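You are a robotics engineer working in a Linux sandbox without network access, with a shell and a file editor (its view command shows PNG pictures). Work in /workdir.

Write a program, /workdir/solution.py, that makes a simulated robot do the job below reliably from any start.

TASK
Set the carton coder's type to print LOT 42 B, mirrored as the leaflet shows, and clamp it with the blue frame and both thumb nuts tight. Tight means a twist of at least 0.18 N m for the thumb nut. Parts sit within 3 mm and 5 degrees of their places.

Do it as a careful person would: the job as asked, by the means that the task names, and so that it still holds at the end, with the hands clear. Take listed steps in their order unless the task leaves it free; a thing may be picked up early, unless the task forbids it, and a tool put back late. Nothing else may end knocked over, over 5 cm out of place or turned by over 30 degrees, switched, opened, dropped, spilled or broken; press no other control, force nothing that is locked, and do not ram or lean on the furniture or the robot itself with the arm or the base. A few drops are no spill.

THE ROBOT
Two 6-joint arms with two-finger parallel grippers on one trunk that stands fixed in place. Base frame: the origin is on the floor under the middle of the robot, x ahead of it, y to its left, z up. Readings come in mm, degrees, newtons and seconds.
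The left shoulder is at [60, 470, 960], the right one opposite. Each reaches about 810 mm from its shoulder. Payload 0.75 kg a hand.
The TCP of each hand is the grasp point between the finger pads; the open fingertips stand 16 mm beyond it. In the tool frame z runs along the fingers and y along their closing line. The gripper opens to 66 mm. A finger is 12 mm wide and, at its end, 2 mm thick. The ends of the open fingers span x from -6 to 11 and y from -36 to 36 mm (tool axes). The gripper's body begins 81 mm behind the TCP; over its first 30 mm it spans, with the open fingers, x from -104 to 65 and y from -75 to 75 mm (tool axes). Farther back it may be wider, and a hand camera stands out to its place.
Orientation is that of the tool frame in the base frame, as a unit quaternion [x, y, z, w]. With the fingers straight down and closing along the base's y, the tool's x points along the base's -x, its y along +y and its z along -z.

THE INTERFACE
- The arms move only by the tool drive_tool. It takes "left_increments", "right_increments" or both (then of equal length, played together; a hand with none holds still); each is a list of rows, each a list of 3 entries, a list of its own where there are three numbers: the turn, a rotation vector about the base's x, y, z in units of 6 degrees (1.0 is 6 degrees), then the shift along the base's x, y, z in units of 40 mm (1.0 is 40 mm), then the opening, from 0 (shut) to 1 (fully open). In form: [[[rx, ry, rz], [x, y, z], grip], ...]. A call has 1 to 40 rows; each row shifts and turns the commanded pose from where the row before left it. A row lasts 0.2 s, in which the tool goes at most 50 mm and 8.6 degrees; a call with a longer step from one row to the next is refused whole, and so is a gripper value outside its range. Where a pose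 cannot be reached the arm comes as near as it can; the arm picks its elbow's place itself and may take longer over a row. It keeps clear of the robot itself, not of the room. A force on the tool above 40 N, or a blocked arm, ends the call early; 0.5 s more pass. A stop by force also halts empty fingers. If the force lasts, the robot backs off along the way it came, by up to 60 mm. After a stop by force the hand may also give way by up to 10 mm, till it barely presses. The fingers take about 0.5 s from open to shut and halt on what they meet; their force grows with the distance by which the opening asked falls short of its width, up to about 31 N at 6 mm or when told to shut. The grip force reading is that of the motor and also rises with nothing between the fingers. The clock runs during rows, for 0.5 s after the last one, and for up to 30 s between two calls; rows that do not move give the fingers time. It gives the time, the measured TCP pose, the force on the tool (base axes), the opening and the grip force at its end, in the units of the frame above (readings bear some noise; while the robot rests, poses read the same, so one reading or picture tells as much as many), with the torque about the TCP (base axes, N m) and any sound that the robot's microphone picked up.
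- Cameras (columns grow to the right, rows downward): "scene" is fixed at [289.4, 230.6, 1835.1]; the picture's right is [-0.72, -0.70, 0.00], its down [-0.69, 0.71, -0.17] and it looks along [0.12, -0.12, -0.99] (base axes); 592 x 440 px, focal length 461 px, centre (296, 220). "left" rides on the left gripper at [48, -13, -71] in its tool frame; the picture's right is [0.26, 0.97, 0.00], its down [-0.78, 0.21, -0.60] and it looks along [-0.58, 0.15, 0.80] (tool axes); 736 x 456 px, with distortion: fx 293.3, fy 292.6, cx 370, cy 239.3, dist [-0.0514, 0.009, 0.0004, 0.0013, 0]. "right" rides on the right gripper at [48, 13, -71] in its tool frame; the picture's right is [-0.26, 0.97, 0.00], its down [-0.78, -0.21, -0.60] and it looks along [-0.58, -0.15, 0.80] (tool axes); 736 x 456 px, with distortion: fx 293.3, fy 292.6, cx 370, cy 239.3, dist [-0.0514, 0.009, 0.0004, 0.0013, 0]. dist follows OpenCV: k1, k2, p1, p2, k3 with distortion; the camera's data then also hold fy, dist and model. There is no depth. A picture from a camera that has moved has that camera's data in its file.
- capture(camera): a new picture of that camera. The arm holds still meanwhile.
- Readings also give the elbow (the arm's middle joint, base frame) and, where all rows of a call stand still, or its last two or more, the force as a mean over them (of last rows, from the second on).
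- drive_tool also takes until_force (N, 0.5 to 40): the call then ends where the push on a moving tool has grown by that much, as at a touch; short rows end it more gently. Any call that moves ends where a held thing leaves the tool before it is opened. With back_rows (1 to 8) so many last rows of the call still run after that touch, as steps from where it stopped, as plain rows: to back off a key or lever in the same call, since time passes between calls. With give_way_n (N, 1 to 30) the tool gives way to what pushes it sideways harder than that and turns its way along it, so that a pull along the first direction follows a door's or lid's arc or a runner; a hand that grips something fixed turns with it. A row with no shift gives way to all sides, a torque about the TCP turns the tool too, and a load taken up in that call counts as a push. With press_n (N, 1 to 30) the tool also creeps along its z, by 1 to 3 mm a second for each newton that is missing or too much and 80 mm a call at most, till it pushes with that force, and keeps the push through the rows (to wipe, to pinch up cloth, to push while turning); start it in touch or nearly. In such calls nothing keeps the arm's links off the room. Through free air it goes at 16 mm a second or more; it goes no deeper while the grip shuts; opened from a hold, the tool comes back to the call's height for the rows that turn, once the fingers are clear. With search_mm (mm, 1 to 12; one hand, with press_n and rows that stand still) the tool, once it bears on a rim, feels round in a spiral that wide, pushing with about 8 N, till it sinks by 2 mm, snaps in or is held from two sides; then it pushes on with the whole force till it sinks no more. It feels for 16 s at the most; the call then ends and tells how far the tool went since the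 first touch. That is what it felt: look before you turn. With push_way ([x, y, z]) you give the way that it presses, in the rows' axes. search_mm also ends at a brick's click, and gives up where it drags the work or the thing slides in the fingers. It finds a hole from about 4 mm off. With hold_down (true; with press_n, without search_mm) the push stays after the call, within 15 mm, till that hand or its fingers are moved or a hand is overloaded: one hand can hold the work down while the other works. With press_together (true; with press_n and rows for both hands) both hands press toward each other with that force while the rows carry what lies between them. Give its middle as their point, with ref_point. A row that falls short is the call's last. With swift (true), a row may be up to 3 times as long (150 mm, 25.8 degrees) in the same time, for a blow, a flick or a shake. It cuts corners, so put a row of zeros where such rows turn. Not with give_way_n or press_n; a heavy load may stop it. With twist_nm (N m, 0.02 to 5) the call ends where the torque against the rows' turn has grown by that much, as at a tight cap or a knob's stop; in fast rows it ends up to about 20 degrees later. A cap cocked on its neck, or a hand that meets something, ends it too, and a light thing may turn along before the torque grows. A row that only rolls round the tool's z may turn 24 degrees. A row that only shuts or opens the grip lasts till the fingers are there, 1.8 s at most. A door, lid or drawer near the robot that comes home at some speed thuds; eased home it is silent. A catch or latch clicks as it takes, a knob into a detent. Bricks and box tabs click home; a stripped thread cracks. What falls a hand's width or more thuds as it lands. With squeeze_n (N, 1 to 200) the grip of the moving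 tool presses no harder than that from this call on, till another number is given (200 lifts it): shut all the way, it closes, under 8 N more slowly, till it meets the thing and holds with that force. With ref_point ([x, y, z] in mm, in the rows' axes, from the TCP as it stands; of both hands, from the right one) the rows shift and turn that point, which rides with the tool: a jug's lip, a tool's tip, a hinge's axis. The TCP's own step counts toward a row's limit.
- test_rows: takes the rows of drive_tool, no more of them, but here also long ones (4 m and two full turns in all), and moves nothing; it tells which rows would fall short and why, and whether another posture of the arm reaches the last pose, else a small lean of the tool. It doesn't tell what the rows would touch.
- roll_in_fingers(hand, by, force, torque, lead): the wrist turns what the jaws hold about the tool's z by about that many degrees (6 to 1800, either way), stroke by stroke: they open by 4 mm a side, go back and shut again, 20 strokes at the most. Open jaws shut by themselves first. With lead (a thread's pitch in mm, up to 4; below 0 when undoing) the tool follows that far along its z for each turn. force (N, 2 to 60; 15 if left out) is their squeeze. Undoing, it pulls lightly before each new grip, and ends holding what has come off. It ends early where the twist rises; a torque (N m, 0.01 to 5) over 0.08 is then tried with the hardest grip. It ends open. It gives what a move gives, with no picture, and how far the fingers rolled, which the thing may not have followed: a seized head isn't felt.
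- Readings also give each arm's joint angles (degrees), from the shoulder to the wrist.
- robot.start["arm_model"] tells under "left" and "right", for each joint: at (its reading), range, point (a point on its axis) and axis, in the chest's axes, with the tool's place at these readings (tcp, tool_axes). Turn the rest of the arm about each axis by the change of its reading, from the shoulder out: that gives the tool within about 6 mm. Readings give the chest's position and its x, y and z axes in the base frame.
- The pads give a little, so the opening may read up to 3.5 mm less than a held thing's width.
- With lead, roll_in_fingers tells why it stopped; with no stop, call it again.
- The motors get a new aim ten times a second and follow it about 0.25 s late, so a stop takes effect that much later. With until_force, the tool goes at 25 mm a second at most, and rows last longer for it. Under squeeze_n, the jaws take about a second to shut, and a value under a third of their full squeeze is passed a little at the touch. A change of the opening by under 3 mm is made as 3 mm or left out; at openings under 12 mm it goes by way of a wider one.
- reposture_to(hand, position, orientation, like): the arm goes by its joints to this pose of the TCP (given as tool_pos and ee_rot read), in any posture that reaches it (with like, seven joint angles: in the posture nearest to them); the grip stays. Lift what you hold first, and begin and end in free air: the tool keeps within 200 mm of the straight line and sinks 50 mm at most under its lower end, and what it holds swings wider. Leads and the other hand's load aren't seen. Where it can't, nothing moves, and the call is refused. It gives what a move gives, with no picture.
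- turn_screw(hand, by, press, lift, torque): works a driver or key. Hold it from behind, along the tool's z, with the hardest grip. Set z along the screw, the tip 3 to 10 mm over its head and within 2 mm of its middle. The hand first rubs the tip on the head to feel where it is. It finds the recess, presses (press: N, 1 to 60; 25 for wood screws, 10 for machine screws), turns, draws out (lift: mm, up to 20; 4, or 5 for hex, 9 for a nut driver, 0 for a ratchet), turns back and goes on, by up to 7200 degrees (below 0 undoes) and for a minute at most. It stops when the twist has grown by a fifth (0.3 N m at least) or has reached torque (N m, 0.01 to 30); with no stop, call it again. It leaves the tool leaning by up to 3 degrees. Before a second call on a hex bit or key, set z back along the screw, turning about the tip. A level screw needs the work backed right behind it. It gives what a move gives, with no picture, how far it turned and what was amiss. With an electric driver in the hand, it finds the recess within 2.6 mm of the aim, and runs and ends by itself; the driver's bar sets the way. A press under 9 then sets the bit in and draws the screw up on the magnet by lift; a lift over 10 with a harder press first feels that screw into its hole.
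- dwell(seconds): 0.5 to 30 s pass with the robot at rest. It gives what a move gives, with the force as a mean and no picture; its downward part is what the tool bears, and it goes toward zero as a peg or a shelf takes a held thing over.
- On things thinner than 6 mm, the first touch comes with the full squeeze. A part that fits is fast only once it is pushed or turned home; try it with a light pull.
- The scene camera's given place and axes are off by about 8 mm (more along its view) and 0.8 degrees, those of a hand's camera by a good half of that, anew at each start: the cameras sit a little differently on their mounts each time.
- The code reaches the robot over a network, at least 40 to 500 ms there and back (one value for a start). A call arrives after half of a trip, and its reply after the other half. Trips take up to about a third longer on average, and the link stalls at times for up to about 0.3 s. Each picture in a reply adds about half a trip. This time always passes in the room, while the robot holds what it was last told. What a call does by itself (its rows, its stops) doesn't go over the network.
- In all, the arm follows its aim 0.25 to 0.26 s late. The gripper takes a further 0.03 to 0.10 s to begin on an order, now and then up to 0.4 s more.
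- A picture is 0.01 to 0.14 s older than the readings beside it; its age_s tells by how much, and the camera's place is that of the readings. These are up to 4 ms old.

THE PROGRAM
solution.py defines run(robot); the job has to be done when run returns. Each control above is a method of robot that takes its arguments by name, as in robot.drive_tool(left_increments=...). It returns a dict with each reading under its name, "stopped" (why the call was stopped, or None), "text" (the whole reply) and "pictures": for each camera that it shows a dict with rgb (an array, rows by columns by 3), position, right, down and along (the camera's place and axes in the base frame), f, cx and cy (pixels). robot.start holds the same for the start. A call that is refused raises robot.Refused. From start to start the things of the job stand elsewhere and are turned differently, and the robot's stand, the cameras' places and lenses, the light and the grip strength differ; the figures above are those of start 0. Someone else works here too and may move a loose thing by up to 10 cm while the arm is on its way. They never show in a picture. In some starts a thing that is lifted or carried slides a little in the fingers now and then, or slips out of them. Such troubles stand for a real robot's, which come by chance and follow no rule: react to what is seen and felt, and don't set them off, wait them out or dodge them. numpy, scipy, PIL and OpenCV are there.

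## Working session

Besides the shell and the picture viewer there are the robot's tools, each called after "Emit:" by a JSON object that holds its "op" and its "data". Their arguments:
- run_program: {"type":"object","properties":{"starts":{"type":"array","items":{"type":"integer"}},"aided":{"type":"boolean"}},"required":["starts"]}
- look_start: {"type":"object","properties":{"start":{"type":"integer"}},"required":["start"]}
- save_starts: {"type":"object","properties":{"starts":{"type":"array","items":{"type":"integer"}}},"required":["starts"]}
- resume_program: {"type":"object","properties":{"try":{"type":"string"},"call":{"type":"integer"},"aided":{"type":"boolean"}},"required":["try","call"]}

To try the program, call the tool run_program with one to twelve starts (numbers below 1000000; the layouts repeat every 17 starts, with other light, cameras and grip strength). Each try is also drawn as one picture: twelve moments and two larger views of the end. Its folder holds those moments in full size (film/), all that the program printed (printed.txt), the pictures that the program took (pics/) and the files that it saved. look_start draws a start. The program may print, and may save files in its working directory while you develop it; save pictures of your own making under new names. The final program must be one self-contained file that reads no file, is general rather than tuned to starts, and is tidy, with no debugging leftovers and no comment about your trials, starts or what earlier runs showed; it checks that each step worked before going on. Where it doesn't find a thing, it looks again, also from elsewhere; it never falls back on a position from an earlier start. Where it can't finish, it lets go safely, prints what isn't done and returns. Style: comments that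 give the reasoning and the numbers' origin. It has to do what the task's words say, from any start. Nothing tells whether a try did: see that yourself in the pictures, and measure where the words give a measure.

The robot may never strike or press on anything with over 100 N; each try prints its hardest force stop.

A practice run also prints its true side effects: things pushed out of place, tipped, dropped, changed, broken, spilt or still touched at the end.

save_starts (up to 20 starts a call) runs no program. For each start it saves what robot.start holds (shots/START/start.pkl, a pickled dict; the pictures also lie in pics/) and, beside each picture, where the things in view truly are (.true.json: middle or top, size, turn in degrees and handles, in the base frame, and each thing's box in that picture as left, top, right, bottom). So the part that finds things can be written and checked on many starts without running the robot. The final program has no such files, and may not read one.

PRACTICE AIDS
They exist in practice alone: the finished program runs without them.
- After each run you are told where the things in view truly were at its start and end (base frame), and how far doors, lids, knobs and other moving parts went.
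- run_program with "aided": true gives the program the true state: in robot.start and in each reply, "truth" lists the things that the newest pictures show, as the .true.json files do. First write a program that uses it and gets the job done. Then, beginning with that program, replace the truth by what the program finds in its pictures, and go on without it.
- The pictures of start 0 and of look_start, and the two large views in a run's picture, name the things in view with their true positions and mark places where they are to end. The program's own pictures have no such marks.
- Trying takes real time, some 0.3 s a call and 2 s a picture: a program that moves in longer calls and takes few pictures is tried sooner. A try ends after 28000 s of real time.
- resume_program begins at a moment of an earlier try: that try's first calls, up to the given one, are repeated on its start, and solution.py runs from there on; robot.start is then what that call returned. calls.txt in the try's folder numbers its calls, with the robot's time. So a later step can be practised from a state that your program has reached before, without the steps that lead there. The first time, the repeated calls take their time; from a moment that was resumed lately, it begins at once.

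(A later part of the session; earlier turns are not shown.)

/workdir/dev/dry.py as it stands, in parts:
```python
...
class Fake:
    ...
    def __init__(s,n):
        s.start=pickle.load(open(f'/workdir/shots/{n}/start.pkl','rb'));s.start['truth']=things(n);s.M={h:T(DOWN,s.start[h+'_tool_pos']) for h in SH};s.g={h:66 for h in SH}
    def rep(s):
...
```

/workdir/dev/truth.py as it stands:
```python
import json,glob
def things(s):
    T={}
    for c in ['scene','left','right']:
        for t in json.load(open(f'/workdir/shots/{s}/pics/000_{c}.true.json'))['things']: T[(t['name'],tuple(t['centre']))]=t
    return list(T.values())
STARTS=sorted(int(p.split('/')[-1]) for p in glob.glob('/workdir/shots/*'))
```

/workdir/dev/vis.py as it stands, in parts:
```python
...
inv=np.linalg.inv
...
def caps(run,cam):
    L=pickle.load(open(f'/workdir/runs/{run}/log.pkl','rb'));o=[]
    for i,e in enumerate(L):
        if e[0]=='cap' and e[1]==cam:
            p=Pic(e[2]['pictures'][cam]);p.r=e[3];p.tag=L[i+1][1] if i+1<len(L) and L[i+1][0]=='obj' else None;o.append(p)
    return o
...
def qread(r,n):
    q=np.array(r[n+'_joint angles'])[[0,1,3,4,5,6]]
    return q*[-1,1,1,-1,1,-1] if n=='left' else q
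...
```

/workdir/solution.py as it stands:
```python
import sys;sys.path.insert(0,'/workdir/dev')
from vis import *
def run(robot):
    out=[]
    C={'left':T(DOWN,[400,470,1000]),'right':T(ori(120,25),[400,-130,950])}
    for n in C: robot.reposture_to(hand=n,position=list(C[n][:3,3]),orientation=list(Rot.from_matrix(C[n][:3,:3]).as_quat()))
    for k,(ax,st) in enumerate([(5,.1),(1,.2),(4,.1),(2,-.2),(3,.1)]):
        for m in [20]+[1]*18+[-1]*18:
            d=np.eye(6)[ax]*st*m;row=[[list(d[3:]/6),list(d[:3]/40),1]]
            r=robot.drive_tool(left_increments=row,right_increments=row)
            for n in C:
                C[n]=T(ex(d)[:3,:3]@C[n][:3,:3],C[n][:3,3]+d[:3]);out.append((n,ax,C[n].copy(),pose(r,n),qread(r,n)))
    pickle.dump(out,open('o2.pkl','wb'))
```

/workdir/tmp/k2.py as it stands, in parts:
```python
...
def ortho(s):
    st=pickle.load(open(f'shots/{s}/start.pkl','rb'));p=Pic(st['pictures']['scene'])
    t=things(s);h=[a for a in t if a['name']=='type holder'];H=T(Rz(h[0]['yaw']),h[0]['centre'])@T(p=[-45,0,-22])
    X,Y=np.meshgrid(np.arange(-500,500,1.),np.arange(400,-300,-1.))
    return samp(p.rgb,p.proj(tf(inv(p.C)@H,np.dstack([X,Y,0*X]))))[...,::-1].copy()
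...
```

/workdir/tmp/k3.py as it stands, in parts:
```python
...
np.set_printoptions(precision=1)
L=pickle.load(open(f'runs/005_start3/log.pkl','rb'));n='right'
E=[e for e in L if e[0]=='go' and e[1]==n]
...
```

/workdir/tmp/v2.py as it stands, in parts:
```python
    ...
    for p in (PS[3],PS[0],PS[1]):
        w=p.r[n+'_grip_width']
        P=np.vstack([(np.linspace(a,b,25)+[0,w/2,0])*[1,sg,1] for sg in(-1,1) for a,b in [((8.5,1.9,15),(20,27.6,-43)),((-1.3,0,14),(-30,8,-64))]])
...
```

View /workdir/tmp/a.png

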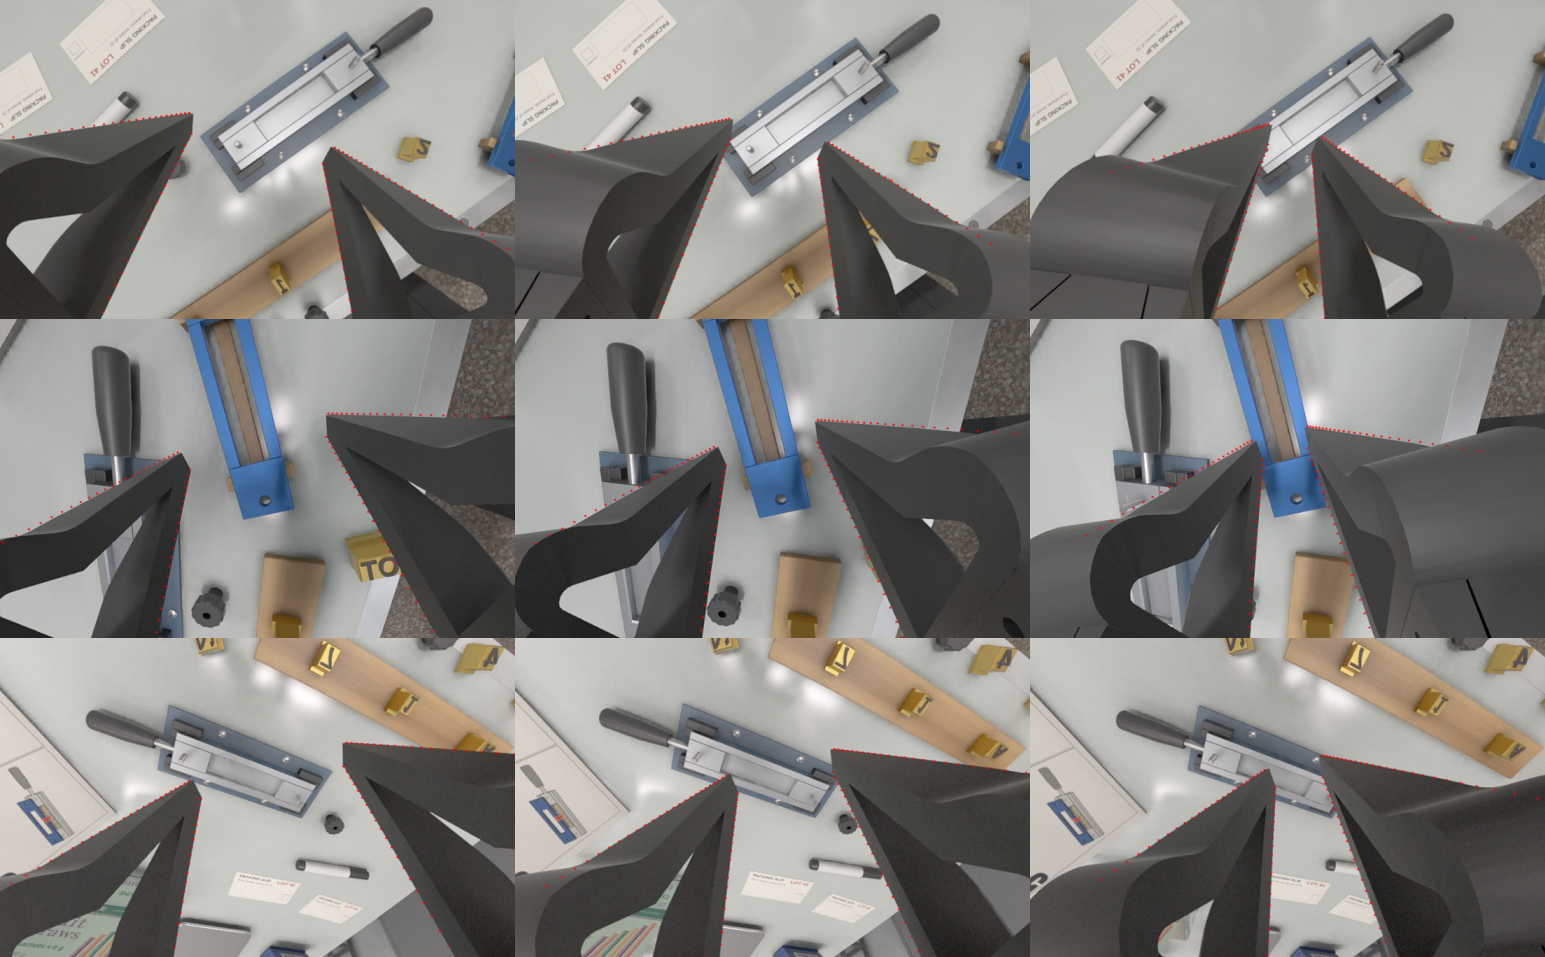

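```bash
cd /workdir && df -h . | tail -1; mkdir -p src && cat > src/a_geo.py <<'E'
"""Set the carton coder's type to LOT 42 B and clamp it with the frame and both thumb nuts.

The arms are soft and their readings are some degrees off, so everything is placed by the
hand cameras: each arm is first calibrated against the type holder, each part is measured
where it lies and again in the fingers, and the last millimetre is left to the arm's give.

Units are mm, degrees, N and N m.  A pose is a 4 x 4 matrix.  Part sizes were measured on
the parts with the calibrated hand cameras; arm and gripper sizes are from the robot's data.
"""
from collections import namedtuple

import cv2
import numpy as np
from numpy.linalg import inv, norm
from scipy.optimize import least_squares
from scipy.spatial.transform import Rotation


class Trouble(Exception):
    """A step did not work; the message says what was seen or felt."""


# ---------------------------------------------------------------- geometry

def pose(x=0.0, y=0.0, z=0.0, rx=0.0, ry=0.0, rz=0.0):
    """The pose with this position and this rotation vector."""
    m = np.eye(4)
    m[:3, :3] = cv2.Rodrigues(np.radians([float(rx), float(ry), float(rz)]))[0]
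    m[:3, 3] = x, y, z
    return m


def six(m):
    """Position and rotation vector of a pose: the inverse of pose()."""
    return np.r_[m[:3, 3], np.degrees(Rotation.from_matrix(m[:3, :3]).as_rotvec())]


def apply(m, points):
    return np.asarray(points, float) @ m[:3, :3].T + m[:3, 3]


def shifted(m, by):
    """The pose (or stack of poses) moved along the base axes."""
    m = np.array(m)
    m[..., :3, 3] += by
    return m


def raised(m, by):
    return shifted(m, (0, 0, by))


def lean(m):
    """Angle between the pose's z axis and the vertical."""
    return np.degrees(np.arccos(np.clip(m[..., 2, 2], -1, 1)))


def heading(v):
    return np.degrees(np.arctan2(v[..., 1], v[..., 0]))


def unit(v):
    return v / (norm(v, axis=-1, keepdims=True) + 1e-12)


def turn_onto(a, b):
    """The shortest rotation that takes direction a to direction b."""
    a, b = unit(np.asarray(a, float)), unit(np.asarray(b, float))
    axis = np.cross(a, b)
    return pose(0, 0, 0, *unit(axis) * np.degrees(np.arctan2(norm(axis), a @ b)))


def box(x0, x1, y0, y1, z0, z1):
    return np.array([(x, y, z) for x in (x0, x1) for y in (y0, y1) for z in (z0, z1)], float)


def circle(radius, z, x=0.0, count=24):
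    a = np.arange(count) * 2 * np.pi / count
    return np.c_[x + radius * np.cos(a), radius * np.sin(a), np.full(count, float(z))]


def rectangle(half_x, half_y, z):
    return np.array([(-half_x, -half_y, z), (half_x, -half_y, z),
                     (half_x, half_y, z), (-half_x, half_y, z)], float)


# ---------------------------------------------------------------- arm kinematics
# Joints: azimuth, shoulder, elbow, forearm roll, wrist pitch, tool spin.  The lengths and
# the crank in the upper arm follow from the joint axes in robot.start["arm_model"].

SHOULDER = {"left": np.array([60.0, 470.0, 960.0]), "right": np.array([60.0, -470.0, 960.0])}
UPPER_ARM, CRANK, FOREARM, HAND = 305.85, 11.25, 300.0, 199.8


def about(axis, angles):
    """Rotation matrices about the y (1) or z (2) axis, for any array of angles."""
    a = np.radians(angles)
    i, j = (axis + 1) % 3, (axis + 2) % 3
    r = np.zeros(np.shape(a) + (3, 3))
    r[..., axis, axis] = 1
    r[..., i, i] = r[..., j, j] = np.cos(a)
    r[..., j, i] = np.sin(a)
    r[..., i, j] = -np.sin(a)
    return r


def forward(side, q):
    """Tool pose(s) for joint angles."""
    q = np.moveaxis(np.asarray(q, float), -1, 0)
    base = about(2, q[0])
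    forearm = base @ about(1, q[1] + q[2])
    tool = forearm @ about(2, q[3]) @ about(1, q[4]) @ about(2, q[5])
    m = np.zeros(tool.shape[:-2] + (4, 4))
    m[..., :3, :3], m[..., 3, 3] = tool, 1
    m[..., :3, 3] = (SHOULDER[side] + UPPER_ARM * (base @ about(1, q[1] + CRANK))[..., 2]
                     + FOREARM * forearm[..., 2] + HAND * tool[..., 2])
    return m


def inverse(side, m):
    """Joint angles (elbow up) for tool pose(s); out of reach, the elbow comes out straight."""
    w = m[..., :3, 3] - HAND * m[..., :3, 2] - SHOULDER[side]
    cosine = ((w * w).sum(-1) - UPPER_ARM ** 2 - FOREARM ** 2) / (2 * UPPER_ARM * FOREARM)
    bend = np.arccos(np.clip(cosine, -1, 1))
    upper = (np.arctan2(norm(w[..., :2], axis=-1), w[..., 2])
             - np.arctan2(FOREARM * np.sin(bend), UPPER_ARM + FOREARM * np.cos(bend)))
    q1, q2, q3 = heading(w), np.degrees(upper) - CRANK, np.degrees(bend) + CRANK
    r = np.swapaxes(about(2, q1) @ about(1, q2 + q3), -1, -2) @ m[..., :3, :3]
    spin = np.degrees(np.arctan2(r[..., 2, 1], -r[..., 2, 0]))
    return np.stack([q1, q2, q3, heading(r[..., 2]), lean(r), spin], -1)
E
cat > src/b_vision.py <<'E'
# ---------------------------------------------------------------- pictures and edge fitting

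class Picture:
    """A picture with its lens, the camera's pose and a mask of what the fingers hide."""

    def __init__(self, data):
        self.rgb = np.asarray(data["rgb"])
        self.size = np.array(self.rgb.shape[1::-1])
        self.focal = np.array([data["f"], data.get("fy", data["f"])], float)
        self.centre = np.array([data["cx"], data["cy"]], float)
        self.dist = np.array(data.get("dist", np.zeros(5)), float)
        u, _, v = np.linalg.svd(np.array([data["right"], data["down"], data["along"]]).T)
        self.camera = pose(*data["position"])
        self.camera[:3, :3] = u @ v
        self.clear = np.ones(self.rgb.shape[:2], np.uint8)
        cv2.rectangle(self.clear, (0, 0), tuple(map(int, self.size - 1)), 0, 6)
        self.channels = {}

    def channel(self, name):
        """One number a pixel, high where the picture has the named quality."""
        if name not in self.channels:
            r, g, b = cv2.split(cv2.GaussianBlur(self.rgb.astype(np.float32), (0, 0), 0.7))
            self.channels[name] = CHANNELS[name](r, g, b).astype(np.float32)
        return self.channels[name]

    def project(self, points):
        """Pixels of base-frame points; what is behind the camera lands far outside."""
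        p = (np.asarray(points, float) - self.camera[:3, 3]) @ self.camera[:3, :3]
        depth = np.maximum(p[..., 2], 0.4 * norm(p[..., :2], axis=-1) + 1e-6)
        x, y = p[..., 0] / depth, p[..., 1] / depth
        k1, k2, p1, p2, k3 = self.dist
        r = x * x + y * y
        gain = 1 + r * (k1 + r * (k2 + r * k3))
        return self.centre + self.focal * np.stack(
            [x * gain + 2 * p1 * x * y + p2 * (r + 2 * x * x),
             y * gain + 2 * p2 * x * y + p1 * (r + 2 * y * y)], -1)

    def rays(self, pixels):
        """Base-frame directions in which these pixels look."""
        lens = np.diag([*self.focal, 1])
        lens[:2, 2] = self.centre
        flat = cv2.undistortPoints(np.array(pixels, float).reshape(-1, 1, 2), lens, self.dist)
        return unit(np.c_[flat[:, 0], np.ones(len(flat))]) @ self.camera[:3, :3].T

    def on_level(self, pixels, z):
        """Where the pixels' rays meet the level plane at height z."""
        d = self.rays(pixels)
        return self.camera[:3, 3] + d * (z - self.camera[2, 3]) / np.minimum(d[:, 2:], -1e-3)

    def sees(self, points):
        return sample(self.clear, self.project(points), cv2.INTER_NEAREST) > 0

    def hide(self, points, margin=2):
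        """Mask the convex solid with these corners."""
        hull = cv2.convexHull(self.project(points).round().astype(np.int32))
        cv2.fillConvexPoly(self.clear, hull, 0)
        cv2.polylines(self.clear, [hull], True, 0, 2 * margin)


def dark_share(r, g, b):
    """1 for black plastic, 0 for the table, which is most of a picture's brighter half."""
    level = np.maximum(np.maximum(r, g), b)
    return np.clip((0.68 - level / np.percentile(level[::4, ::4], 80)) / 0.25, 0, 1)


# The first five are linear in the colours, so that blur does not move their edges.
# The last three run from 0 to 1 and say what a pixel is made of, whatever the light.
CHANNELS = {
    "red": lambda r, g, b: r,
    "black": lambda r, g, b: -np.maximum(np.maximum(r, g), b),
    "yellow": lambda r, g, b: (r + g) / 2 - b,
    "blue": lambda r, g, b: b - r,
    "brass": lambda r, g, b: (np.clip(((g - b) / (g + 15) - 0.16) / 0.25, 0, 1)
                              * np.clip(((g - b) / (abs(r - b) + 1) - 0.53) / 0.1, 0, 1)),
    "paint": lambda r, g, b: np.clip(((b - r) / (b + 15) - 0.4) / 0.15, 0, 1),
    "dark": dark_share,
}


def sample(image, pixels, how=cv2.INTER_LINEAR):
    """The image's values at these pixels, 0 outside it."""
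    pixels = np.asarray(pixels, np.float32)
    if not pixels.size:
        return np.zeros(pixels.shape[:-1], image.dtype)
    grid = pixels.reshape(len(pixels) if pixels.ndim > 1 else 1, -1, 2)
    return cv2.remap(image, grid, None, how).reshape(pixels.shape[:-1] + image.shape[2:])


# Points on a part's edges with the edges' directions.  Seen from the camera, the named
# channel is higher to the left of an edge: inside an outline that runs anticlockwise.
Edges = namedtuple("Edges", "points ways channel")
# A fitted pose, the share of its visible edge points that were found where it puts them,
# their number, and the information matrix of its six numbers (in the part's own axes).
Fit = namedtuple("Fit", "pose share count information")


def edges_between(starts, ends, channel, step):
    starts, ends = np.asarray(starts, float), np.asarray(ends, float)
    counts = np.maximum(1, norm(ends - starts, axis=1) // step).astype(int)
    which = np.repeat(np.arange(len(counts)), counts)
    part = (np.arange(len(which)) - (np.cumsum(counts) - counts)[which] + 0.5) / counts[which]
    span = (ends - starts)[which]
    return Edges(starts[which] + span * part[:, None], unit(span), channel)


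def loop(corners, channel, step):
    return edges_between(corners, np.roll(corners, -1, 0), channel, step)


def only(edges, keep):
    return Edges(edges.points[keep], edges.ways[keep], edges.channel)


def reverse(edges):
    return Edges(edges.points, -edges.ways, edges.channel)


def faces_eye(edges, eye):
    """Whether the upright wall below each point of a level, anticlockwise rim is in view."""
    return np.cross(edges.ways, eye - edges.points)[:, 2] < 0


def with_walls(edges, eye, drop):
    """The outline of a low raised shape: its foot where a wall shows, else its rim."""
    return edges._replace(points=edges.points - np.outer(faces_eye(edges, eye), (0, 0, drop)))


def skyline(solid, eye):
    """The corners of a convex solid that make its outline, anticlockwise as the eye sees it."""
    local = (solid - eye) @ turn_onto((0, 0, 1), solid.mean(0) - eye + 1e-3)[:3, :3]
    flat = (local[:, :2] / np.maximum(local[:, 2:], 1)).astype(np.float32)
    return solid[cv2.convexHull(flat, clockwise=True, returnPoints=False)[:, 0]]


def in_line_with(corners, eye, points):
    """Whether the points are seen within the outline with these corners."""
    inward = unit(np.cross(np.roll(corners, -1, 0) - eye, corners - eye))
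    return ((points - eye) @ inward.T > -0.15).all(1)


def outline(solids, eye, channel, step):
    """The common outline of several convex solids."""
    lines = [skyline(solid, eye) for solid in solids]
    found = []
    for line in lines:
        edges = loop(line, channel, step)
        for other in lines:
            if other is not line:
                outside = edges.points + 0.5 * unit(np.cross(edges.ways, eye - edges.points))
                edges = only(edges, ~in_line_with(other, eye, outside))
        found.append(edges)
    return found


def in_picture(picture, m, edges):
    """Pixels of a part's edge points and the normals there, toward the higher side."""
    pixels = picture.project(apply(m, edges.points))
    along = unit(picture.project(apply(m, edges.points + 0.1 * edges.ways)) - pixels)
    return pixels, along[:, ::-1] * (1, -1)


def find_edges(picture, m, edges, reach):
    """Look up to `reach` pixels to both sides of each visible edge point for the real edge.

    Returns the points, the pixels found, the normals, and whether there was any contrast.
    """
    edges = only(edges, picture.sees(apply(m, edges.points)))
    pixels, normals = in_picture(picture, m, edges)
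    steps = np.arange(-reach - 1, reach + 1.01, 0.5)
    line = pixels[:, None] + normals[:, None] * steps[:, None]
    aside = normals[:, None, ::-1] * (-1, 1)
    profile = sum(sample(picture.channel(edges.channel), line + k * aside) for k in (-1, 0, 1)) / 3
    slope = (profile[:, 2:] - profile[:, :-2]) * sample(picture.clear, line[:, 1:-1], cv2.INTER_NEAREST)
    steps = steps[1:-1]
    best = np.argmax((slope * np.exp(-0.5 * (steps / reach) ** 2))[:, 1:-1], 1) + 1
    before, peak, after = (slope[np.arange(len(best)), best + k] for k in (-1, 0, 1))
    fine = np.clip(0.5 * (before - after) / np.minimum(before - 2 * peak + after, -1e-6), -1, 1)
    found = pixels + normals * (steps[best] + 0.5 * fine)[:, None]
    return edges.points, found, normals, peak > 4        # grain makes slopes of 1 to 2


def fit(model, guess, pictures, spread, reaches=(6, 3, 2)):
    """Move a part until its edges lie on those in the pictures.

    `model(eye)` gives the part's edges as seen from a place in its own frame.  `spread` is
    how far (3 mm and 3 degree values, own axes) the part is likely to be from the guess.
    """
    m, prior = guess, np.diag(1 / np.square(np.asarray(spread, float)))
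    for reach in reaches:
        marks = [(picture, *find_edges(picture, m, edges, reach)) for picture in pictures
                 for edges in model(apply(inv(m), picture.camera[:3, 3]))]
        for _ in range(4):
            misses, slopes, contrast = [], [], []
            for picture, points, found, normals, seen in marks:
                pixels = picture.project(apply(m, points + 0.1 * np.eye(4, 3)[:, None]))
                pull = ((pixels[:3] - pixels[3]) * normals).sum(2).T / 0.1
                slopes.append(np.c_[pull, np.radians(np.cross(points, pull))])
                misses.append(((found - pixels[3]) * normals).sum(1))
                contrast.append(seen)
            misses, slopes, contrast = map(np.concatenate, (misses, slopes, contrast))
            weights = contrast / (1 + (misses / (0.25 * reach)) ** 2)    # strays count little
            information = slopes.T * weights @ slopes
            m = m @ pose(*np.linalg.solve(
                information + prior, slopes.T * weights @ misses - prior @ six(inv(guess) @ m)))
    good = contrast & (abs(misses) < 1)
    return Fit(m, good.sum() / max(len(good), 1), int(good.sum()), information)
E
cat > build.py <<'E'
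import glob,sys
# usage: build.py [dev tail file]   -> dev/lib.py (plain) and solution.py
src='\n\n'.join(open(f).read() for f in sorted(glob.glob('/workdir/src/*.py')))
open('/workdir/dev/lib.py','w').write(src)
if len(sys.argv)>1:
    tail='' if sys.argv[1]=='final' else '\n\n'+''.join(open(f).read() for f in sys.argv[1:] if f!='dev')+'\nimport sys;sys.path.insert(0,"/workdir/dev")\nimport hook\nrun=hook.wrap(run,globals())\n'
    open('/workdir/solution.py','w').write(src+tail)
E
cat > dev/dbg.py <<'E'
import sys,pickle,glob;sys.path.insert(0,'/workdir/dev')
from lib import *
np.set_printoptions(suppress=True,precision=2,linewidth=200)
def grid(ims,cols,f='/workdir/tmp/a.png'):
    ims=list(ims)
    while len(ims)%cols: ims.append(ims[0]*0)
    cv2.imwrite(f,np.vstack([np.hstack(ims[i:i+cols]) for i in range(0,len(ims),cols)]))
def crop(p,at,half,out=256,marks=(),text='',gamma=1):
    "view of +-half mm round base point; marks: (model,pose)"
    c=p.project(at);s=half*p.focal[0]/max(20,((np.array(at)-p.camera[:3,3])@p.camera[:3,2]));k=out/2/s
    A=np.float32([[k,0,out/2-k*c[0]],[0,k,out/2-k*c[1]]])
    im=cv2.warpAffine(np.ascontiguousarray(p.rgb[...,::-1]),A,(out,out),flags=cv2.INTER_CUBIC)
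    if gamma!=1: im=(255*(im/255)**gamma).astype(np.uint8)
    for (model,m),col in zip(marks,[(0,0,255),(0,255,0),(255,0,255),(255,255,0)]*5):
        for e in model(apply(inv(m),p.camera[:3,3])):
            P=apply(m,e.points)
            for u in p.project(P[p.sees(P)]): cv2.circle(im,tuple(np.round((A@np.r_[u,1])*16).astype(int)),12,col,-1,cv2.LINE_AA,4)
    cv2.putText(im,text,(2,12),0,.42,(0,255,255),1)
    return im
def old(run,cam):
    L=pickle.load(open(f'/workdir/runs/{run}/log.pkl','rb'));o=[]
    for i,e in enumerate(L):
        if e[0]=='cap' and e[1]==cam:
            p=Picture(e[2]['pictures'][cam]);p.r=r=e[3];p.tag=L[i+1][1] if i+1<len(L) and L[i+1][0]=='obj' else None;o.append(p)
            q=np.array(r[cam+'_joint angles'])[[0,1,3,4,5,6]]*([-1,1,1,-1,1,-1] if cam=='left' else 1)
            m=forward(cam,q);m[:3,3]=r[cam+'_tool_pos'];p.q=inverse(cam,m);p.w=r[cam+'_grip_width']
    return o
E
python3 build.py; cat > tmp/g1.py <<'E'
import sys;sys.path.insert(0,'/workdir/dev')
from dbg import *
from truth import things
MOUNT=pose(49.15,-12.02,-70.0,-31.17,-23.97,72.38)
PS=old('005_start3','left')
def fingers(w):
    def model(eye):
        o=[]
        for sg in(-1,1):
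            e=edges_between([(14.21,14.74,-14),(7,-.1,14.9),(-1.3,-.2,14)],[(8.48,1.89,15),(-1,-.21,14.54),(-15.74,3.89,-25)],'black',1.5)
            o.append(Edges((e.points+(0,w/2,0))*(1,sg,1),e.ways*(1,sg,1)*sg,'black'))
        return o
    return model
for p in PS: p.camera=MOUNT
f=fit(fingers(66),np.eye(4),PS[1:20:3],[4,4,4,.4,.4,.4],(30,20,10,5,3,2));E=inv(f.pose)@MOUNT;print(six(inv(MOUNT)@E),f.share)
for p in PS:
    p.camera=forward('left',p.q)@E
pickle.dump(E,open('tmp/E3l.pkl','wb'))
tr={t['name']:t for t in things(3)}
at={'b':(458,53,764),'2':(547,26,764),'4':(563,80,764),'lot':(434,210,764),'n':(465,105,762),'1':(370,-2,772),'a':(386,112,772)}
grid([crop(p,at[p.tag],30,200,text=str(i),gamma=.7) for i,p in enumerate(PS)],8)
E
python3 tmp/g1.py
```

```text
/dev/vda        252G  2.5G   79G   4% /
[ 0.66  1.38 -2.   -0.37  0.09  0.09] 0.9595687331536388
```

View /workdir/tmp/a.png

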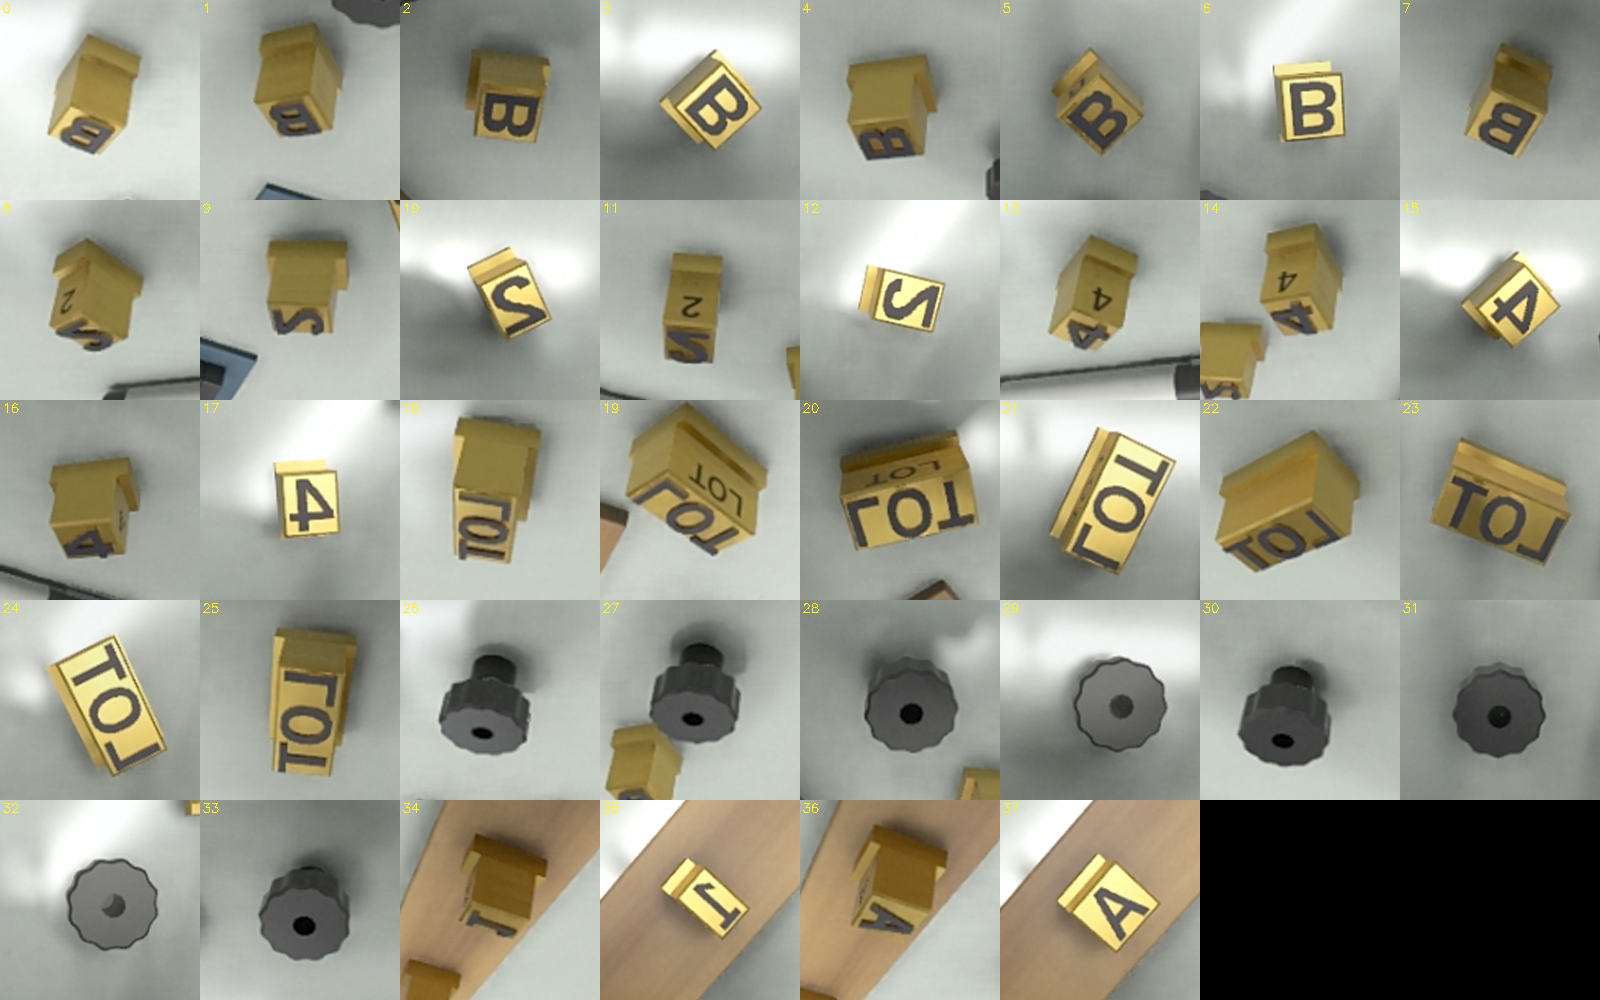

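```bash
cd /workdir && cat > tmp/g2.py <<'E'
import sys;sys.path.insert(0,'/workdir/dev')
from dbg import *
PS=old('005_start3','left');E=pickle.load(open('tmp/E3l.pkl','rb'))
at={'b':(458,53,750,38,18),'2':(547,26,750,-71,15),'4':(563,80,750,-143,16),'lot':(434,210,750,150,36),'n':(465,105,750,0,26),'1':(370,-2,758,-98,12),'a':(386,112,758,-98,19)}
K=list(at)
x0=np.r_[np.zeros(6),np.ravel(list(at.values())),24,6,18,26,13,6.5,24];x=x0.copy()
def solids(x,k):
    w=x[6+5*K.index(k)+4]/2;fw,fh,bw,h,nz,sr,nt=x[41:]
    if k=='n': return [np.r_[circle(w,nz),circle(w,nt)],np.r_[circle(sr,0),circle(sr,nz)]]
    return [box(-w,w,-fw/2,fw/2,0,fh),box(-w,w,-bw/2,bw/2,fh,h)]
def M(x,k): a=x[6+5*K.index(k):];return pose(*a[:3],rz=a[3])
for p in PS:
    p.camera=E
    for sg in(-1,1): p.hide((np.array([(8.5,1.9,15),(8,0,15),(-2,0,15),(20,27.6,-43),(-30,8,-64),(25,8,-64),(25,60,-50),(-30,60,-70)])+(0,33,0))*(1,sg,1))
for it in range(5):
    ms=[]
    for p in PS:
        if p.tag in '1a': continue
        p.camera=forward('left',p.q+x[:6])@E;S=solids(x,p.tag);ch='black' if p.tag=='n' else 'yellow'
        mod=lambda eye:outline(S,eye,ch,1.5)
        m=fit(mod,M(x,p.tag),[p],[3,3,3,.5,.5,.5],(12,8,4,2)).pose
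        for si,e in enumerate(mod(apply(inv(m),p.camera[:3,3]))):
            P,f,n,ok=find_edges(p,m,e,2);lo,hi=S[si].min(0),S[si].max(0);ms.append((p,si,(P[ok]-lo)/(hi-lo),f[ok],n[ok]))
    def res(x):
        o=[]
        for p,si,u,f,n in ms:
            p.camera=forward('left',p.q+x[:6])@E;S=solids(x,p.tag)[si];lo,hi=S.min(0),S.max(0)
            o.append(((p.project(apply(M(x,p.tag),lo+u*(hi-lo)))-f)*n).sum(1))
        return np.r_[np.concatenate(o),(x-x0)*.5]
    r=least_squares(res,x,loss='soft_l1',f_scale=.5,max_nfev=8);x=r.x
print(x[:6],x[6:41].reshape(7,5),x[41:],np.median(abs(r.fun)),sep='\n')
ims=[];X,Y=np.meshgrid(np.arange(-20,20,.05),np.arange(10,-10,-.05))
for k in ['b','2','4','lot']:
    acc=[]
    for p in PS:
        if p.tag!=k: continue
        S=solids(x,k);m=fit(lambda eye:outline(S,eye,'yellow',1.5),M(x,k),[p],[1,1,1,.3,.3,.3],(3,2)).pose
        eye=apply(inv(m),p.camera[:3,3])
        if unit(eye)[2]>.95: acc.append(sample(p.rgb,p.project(apply(m,np.dstack([X,Y,0*X+26.6]))),cv2.INTER_CUBIC))
    im=np.mean(acc,0).astype(np.uint8)[...,::-1].copy()
    im[::40,::4]=im[::4,::40]=(255,0,0);im[200]=im[:,400]=(0,0,255);ims.append(im)
grid(ims,2)
for p in PS: p.camera=forward('left',p.q+x[:6])@E;p.m=M(x,p.tag);p.channels={}
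pickle.dump(PS,open('tmp/blocks.pkl','wb'))
E
python3 tmp/g2.py
```

```text
[ 0.85  0.47 -0.43 -2.29  0.34  2.33]
[[ 458.23   53.16  748.61   37.27   17.24]
 [ 547.58   25.79  747.94  -71.22   14.23]
 [ 562.92   79.78  748.29 -143.5    15.64]
 [ 434.9   209.43  749.57  149.18   35.9 ]
 [ 465.55  104.32  747.5    -0.1    25.8 ]
 [ 370.     -2.    758.    -98.     12.  ]
 [ 386.    112.    758.    -98.     19.  ]]
[23.79  7.56 17.59 24.08 14.44  6.79 23.42]
0.34629409649261766
```

View /workdir/tmp/a.png

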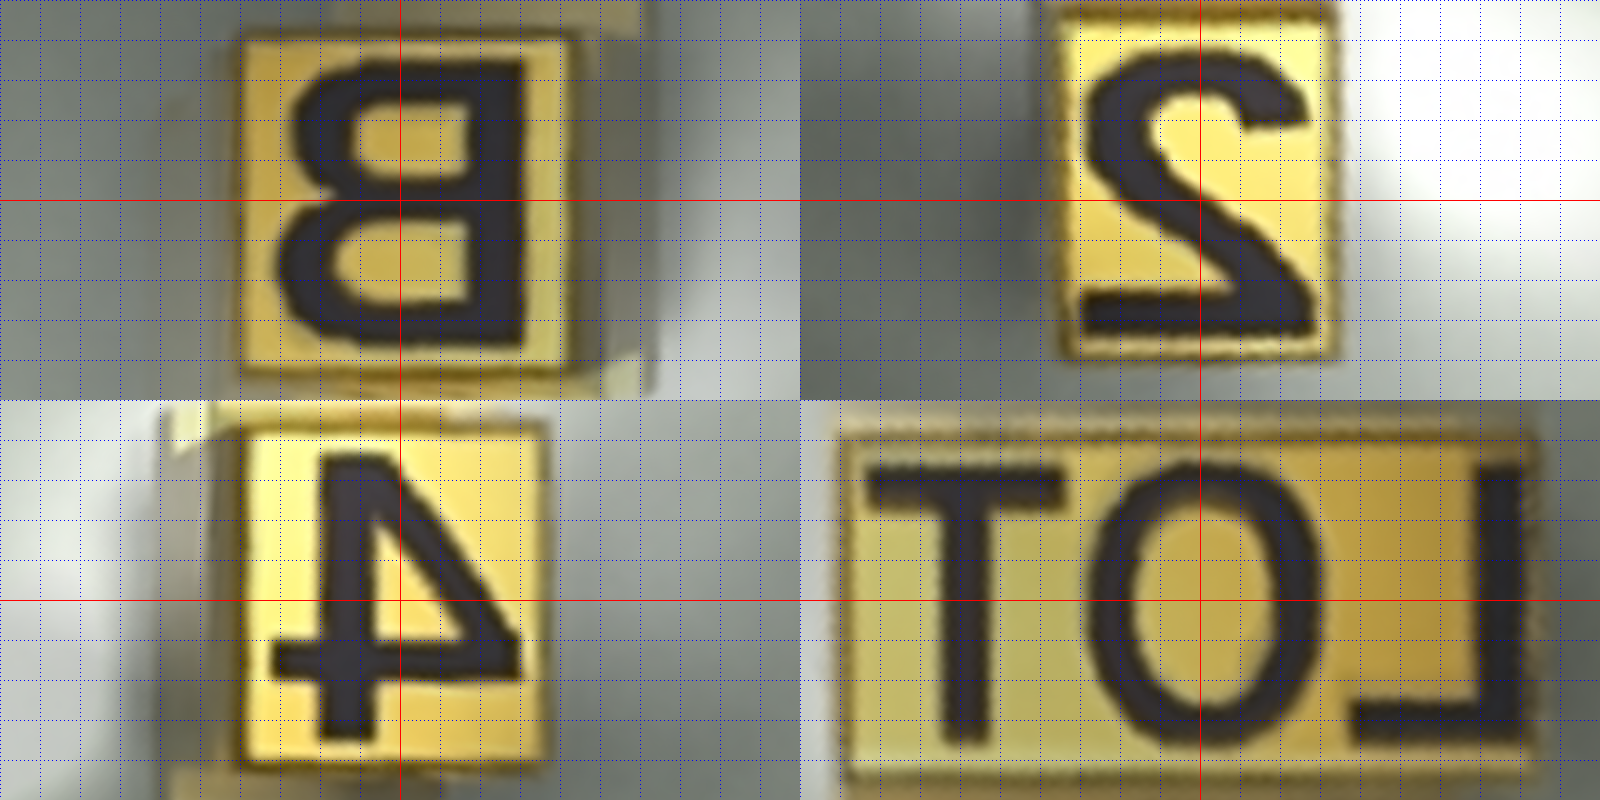

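```bash
cd /workdir && cat > tmp/g3.py <<'E'
import sys;sys.path.insert(0,'/workdir/dev')
from dbg import *
mo=pickle.load(open('tmp/c2.pkl','rb'))
ims=[]
for s,c in [(9,(309,-236,761,-64)),(23,(416,-115,767,-81))]:
    PS=[p for p in old(f'010_start{s}','right') if p.tag=='f'];E,x=mo[s,'right']
    for p in PS:
        p.camera=E
        for sg in(-1,1): p.hide((np.array([(8.5,1.9,15),(8,0,15),(-2,0,15),(20,27.6,-43),(-30,8,-64),(25,8,-64),(25,60,-50),(-30,60,-70)])+(0,33,0))*(1,sg,1))
        p.camera=forward('right',p.q+x[:6])@E
    g=np.array([80,18,6,43,9.5,70.3,3.7]);m0=pose(*c[:3],rz=c[3])
    def model(g,eye):
        o=[with_walls(loop(rectangle(g[0],g[1],g[2]),'blue',3),eye,g[2])]
        o.append(with_walls(reverse(loop(rectangle(g[3],g[4],g[2]),'blue',3)),eye,g[2]))
        for sg in(-1,1):
            e=reverse(loop(circle(g[6],g[2],sg*g[5]),'blue',3));o.append(only(e,~faces_eye(e,eye)))
        return o
    m=fit(lambda e:model(g,e),m0,PS,[5]*3+[1,1,3],(10,5,3)).pose
    for it in range(4):
        A=[];B=[]
        for p in PS:
            p.m=fit(lambda e:model(g,e),m,[p],[.2]*3+[.1]*3,(3,2)).pose;eye=apply(inv(p.m),p.camera[:3,3])
            for k,e in enumerate(model(g,eye)):
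                P,f,n,ok=find_edges(p,p.m,e,3);J=np.zeros((len(P),7,3));J[:,2,2]=P[:,2]/g[2]
                if k<2:
                    for a in(0,1): J[:,3*k+a,a]=P[:,a]/g[3*k+a]
                else: sg=2*k-5;J[:,5,0]=sg;J[:,6,:2]=(P[:,:2]-(sg*g[5],0))/g[6]
                u=p.project(apply(p.m,P));A.append(((p.project(apply(p.m,P[:,None]+.1*J))-u[:,None])*n[:,None]).sum(2)[ok]/.1);B.append(((f-u)*n).sum(1)[ok])
        A=np.vstack(A);B=np.concatenate(B);r=least_squares(lambda d:A@d-B,g*0,loss='soft_l1',f_scale=.3);g=g+r.x
        m=fit(lambda e:model(g,e),m,PS,[5]*3+[1,1,3],(3,2)).pose
    print(g,six(m),np.median(abs(r.fun)))
    ims+=[crop(p,p.m[:3,3],95,500,[(lambda e:model(g,e),p.m)],gamma=.7) for p in PS[1:7:2]]
grid(ims,3)
E
python3 tmp/g3.py
```

```text
[80.45 17.9   5.96 45.   10.49 70.69  3.95] [ 307.76 -236.37  761.21   -1.76    0.81  -64.51] 0.2610791431327879
[73.52 14.67 15.48 42.45  8.29 66.64  6.77] [ 425.32 -114.67  764.31   -0.84    1.52  -80.92] 0.4227497390658788
```

View /workdir/tmp/a.png

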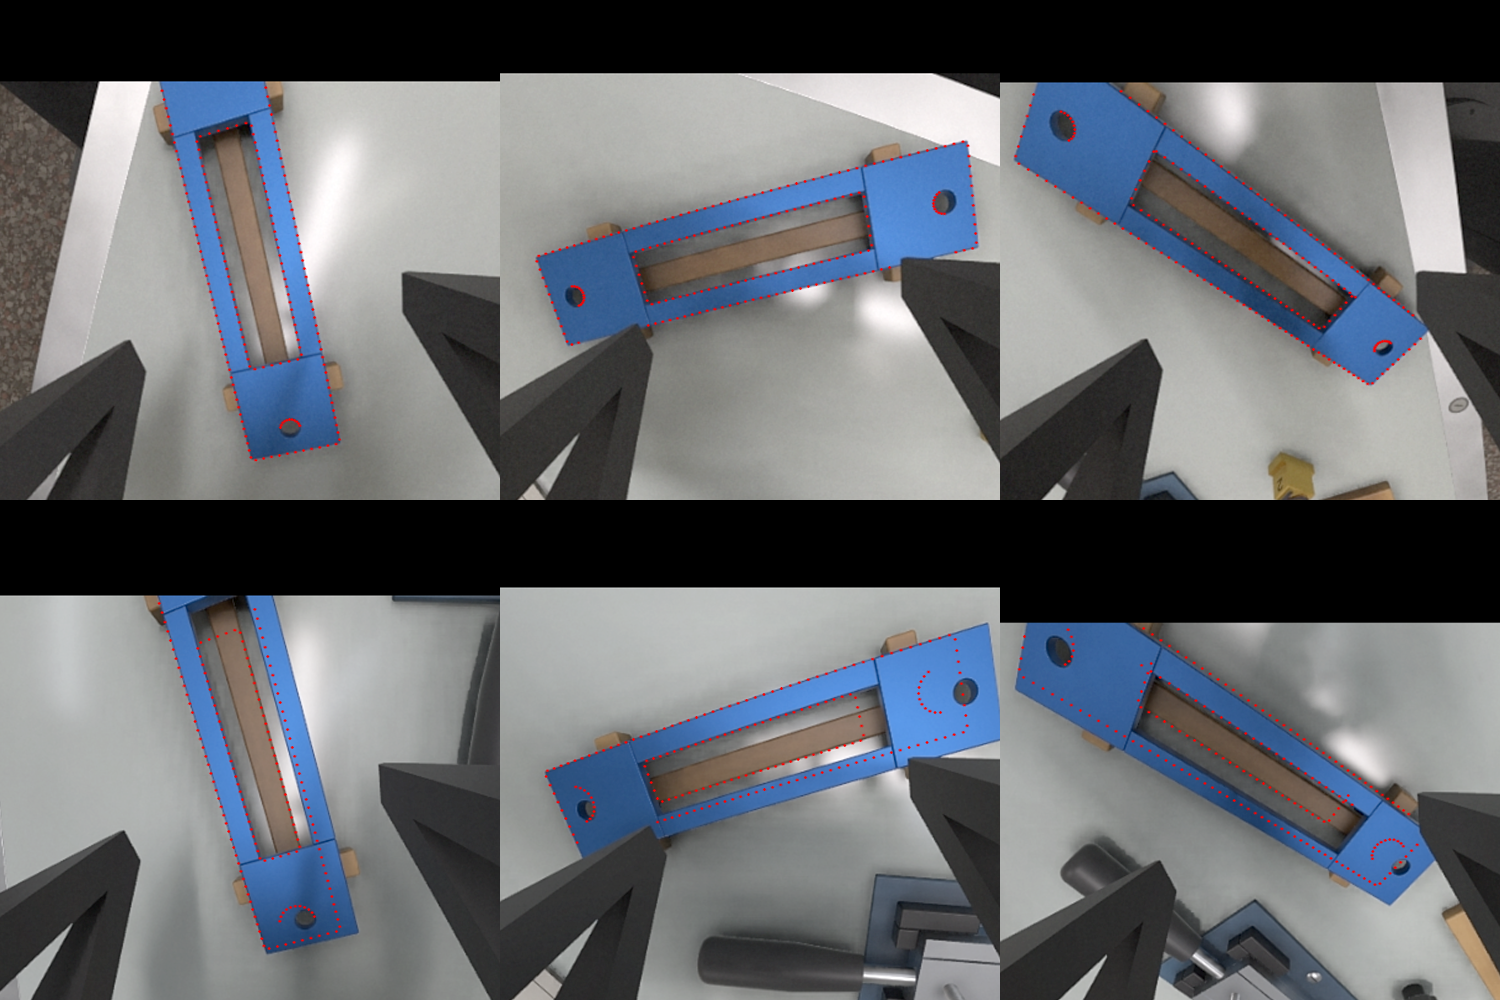

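```bash
cd /workdir && python3 - <<'E'
s=open('tmp/g3.py').read()
s=s.replace("""        o=[with_walls(loop(rectangle(g[0],g[1],g[2]),'blue',3),eye,g[2])]
        o.append(with_walls(reverse(loop(rectangle(g[3],g[4],g[2]),'blue',3)),eye,g[2]))
        for sg in(-1,1):
            e=reverse(loop(circle(g[6],g[2],sg*g[5]),'blue',3));o.append(only(e,~faces_eye(e,eye)))
        return o
""","""        R=[loop(rectangle(g[0],g[1],g[2]),'blue',3),reverse(loop(rectangle(g[3],g[4],g[2]),'blue',3))]+[reverse(loop(circle(g[6],g[2],sg*g[5]),'blue',3)) for sg in(-1,1)]
        w=only(R[0],faces_eye(R[0],eye))
        return [only(e,~faces_eye(e,eye)) for e in R]+[Edges(w.points*(1,1,0),-w.ways,'red')]
""").replace("(10,5,3)).pose","(25,15,10,5,3)).pose").replace("[p],[.2]*3+[.1]*3,(3,2)).pose;","[p],[1,1,.3]+[.3]*3,(10,6,3,2)).pose;it==3 and print(six(inv(m)@p.m));").replace("if k<2:","if k in(0,1,4):\n                    k%=4")
open('tmp/g3.py','w').write(s)
E
python3 tmp/g3.py
```

```text
Traceback (most recent call last):
  File "/workdir/tmp/g3.py", line 29, in <module>
    m=fit(lambda e:model(g,e),m,PS,[5]*3+[1,1,3],(3,2)).pose
      ~~~^^^^^^^^^^^^^^^^^^^^^^^^^^^^^^^^^^^^^^^^^^^^^^
  File "/workdir/dev/lib.py", line 322, in fit
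    marks = [(picture, *find_edges(picture, m, edges, reach)) for picture in pictures
                        ~~~~~~~~~~^^^^^^^^^^^^^^^^^^^^^^^^^^
  File "/workdir/dev/lib.py", line 299, in find_edges
    edges = only(edges, picture.sees(apply(m, edges.points)))
                        ~~~~~~~~~~~~^^^^^^^^^^^^^^^^^^^^^^^^
  File "/workdir/dev/lib.py", line 183, in sees
    return sample(self.clear, self.project(points), cv2.INTER_NEAREST) > 0
           ~~~~~~^^^^^^^^^^^^^^^^^^^^^^^^^^^^^^^^^^^^^^^^^^^^^^^^^^^^^
  File "/workdir/dev/lib.py", line 218, in sample
    return cv2.remap(image, grid, None, how).reshape(pixels.shape[:-1] + image.shape[2:])
           ~~~~~~~~~^^^^^^^^^^^^^^^^^^^^^^^^
cv2.error: OpenCV(4.12.0) /io/opencv/modules/imgproc/src/imgwarp.cpp:1713: error: (-215:Assertion failed) dst.cols < SHRT_MAX && dst.rows < SHRT_MAX && src.cols < SHRT_MAX && src.rows < SHRT_MAX in function 'remap'
```

```bash
cd /workdir && sed -i 's/lambda d:A@d-B,g\*0/lambda d:np.r_[A@d-B,d*[3,3,1000,3,3,3,3]],g*0/; s/(25,15,10,5,3)).pose/(14,10,5,3)).pose/' tmp/g3.py && python3 tmp/g3.py
```

```text
[ 0.04 -0.15  0.04  0.   -0.03  0.03]
[-0.28 -0.14 -0.05  0.01  0.08  0.05]
[ 0.04 -0.16  0.22 -0.01  0.09  0.13]
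[-0.15  0.35  0.64  0.03 -0.04  0.11]
[ 0.05 -0.07 -0.16 -0.09  0.06  0.04]
[0.14 0.05 0.07 0.09 0.16 0.05]
[-0.16 -0.02  0.17  0.05  0.02  0.02]
[0.21 0.27 0.33 0.09 0.03 0.02]
[80.41 17.91  6.   43.   10.09 70.54  3.85] [ 307.77 -236.37  761.07   -0.73    0.15  -64.52] 0.11345518828161794
[-0.03  0.   -0.    0.01  0.   -0.01]
[ 1.49  0.    0.05  0.01 -0.06 -0.07]
[-0.07  0.   -0.    0.    0.01 -0.  ]
[ 0.83 -2.02 -0.28 -0.02  0.05  0.13]
[-1.18  0.26  0.38  0.03 -0.11  0.19]
[-0.33 -0.86 -0.11 -0.02  0.    0.03]
[ 0.11  0.   -0.01  0.01 -0.01  0.02]
[-0.04 -0.    0.    0.01  0.    0.03]
[80.02 17.9   6.   43.    9.5  70.3   3.7 ] [ 416.94 -110.96  772.42    0.92    0.91  -81.14] 0.1347199241646443
```

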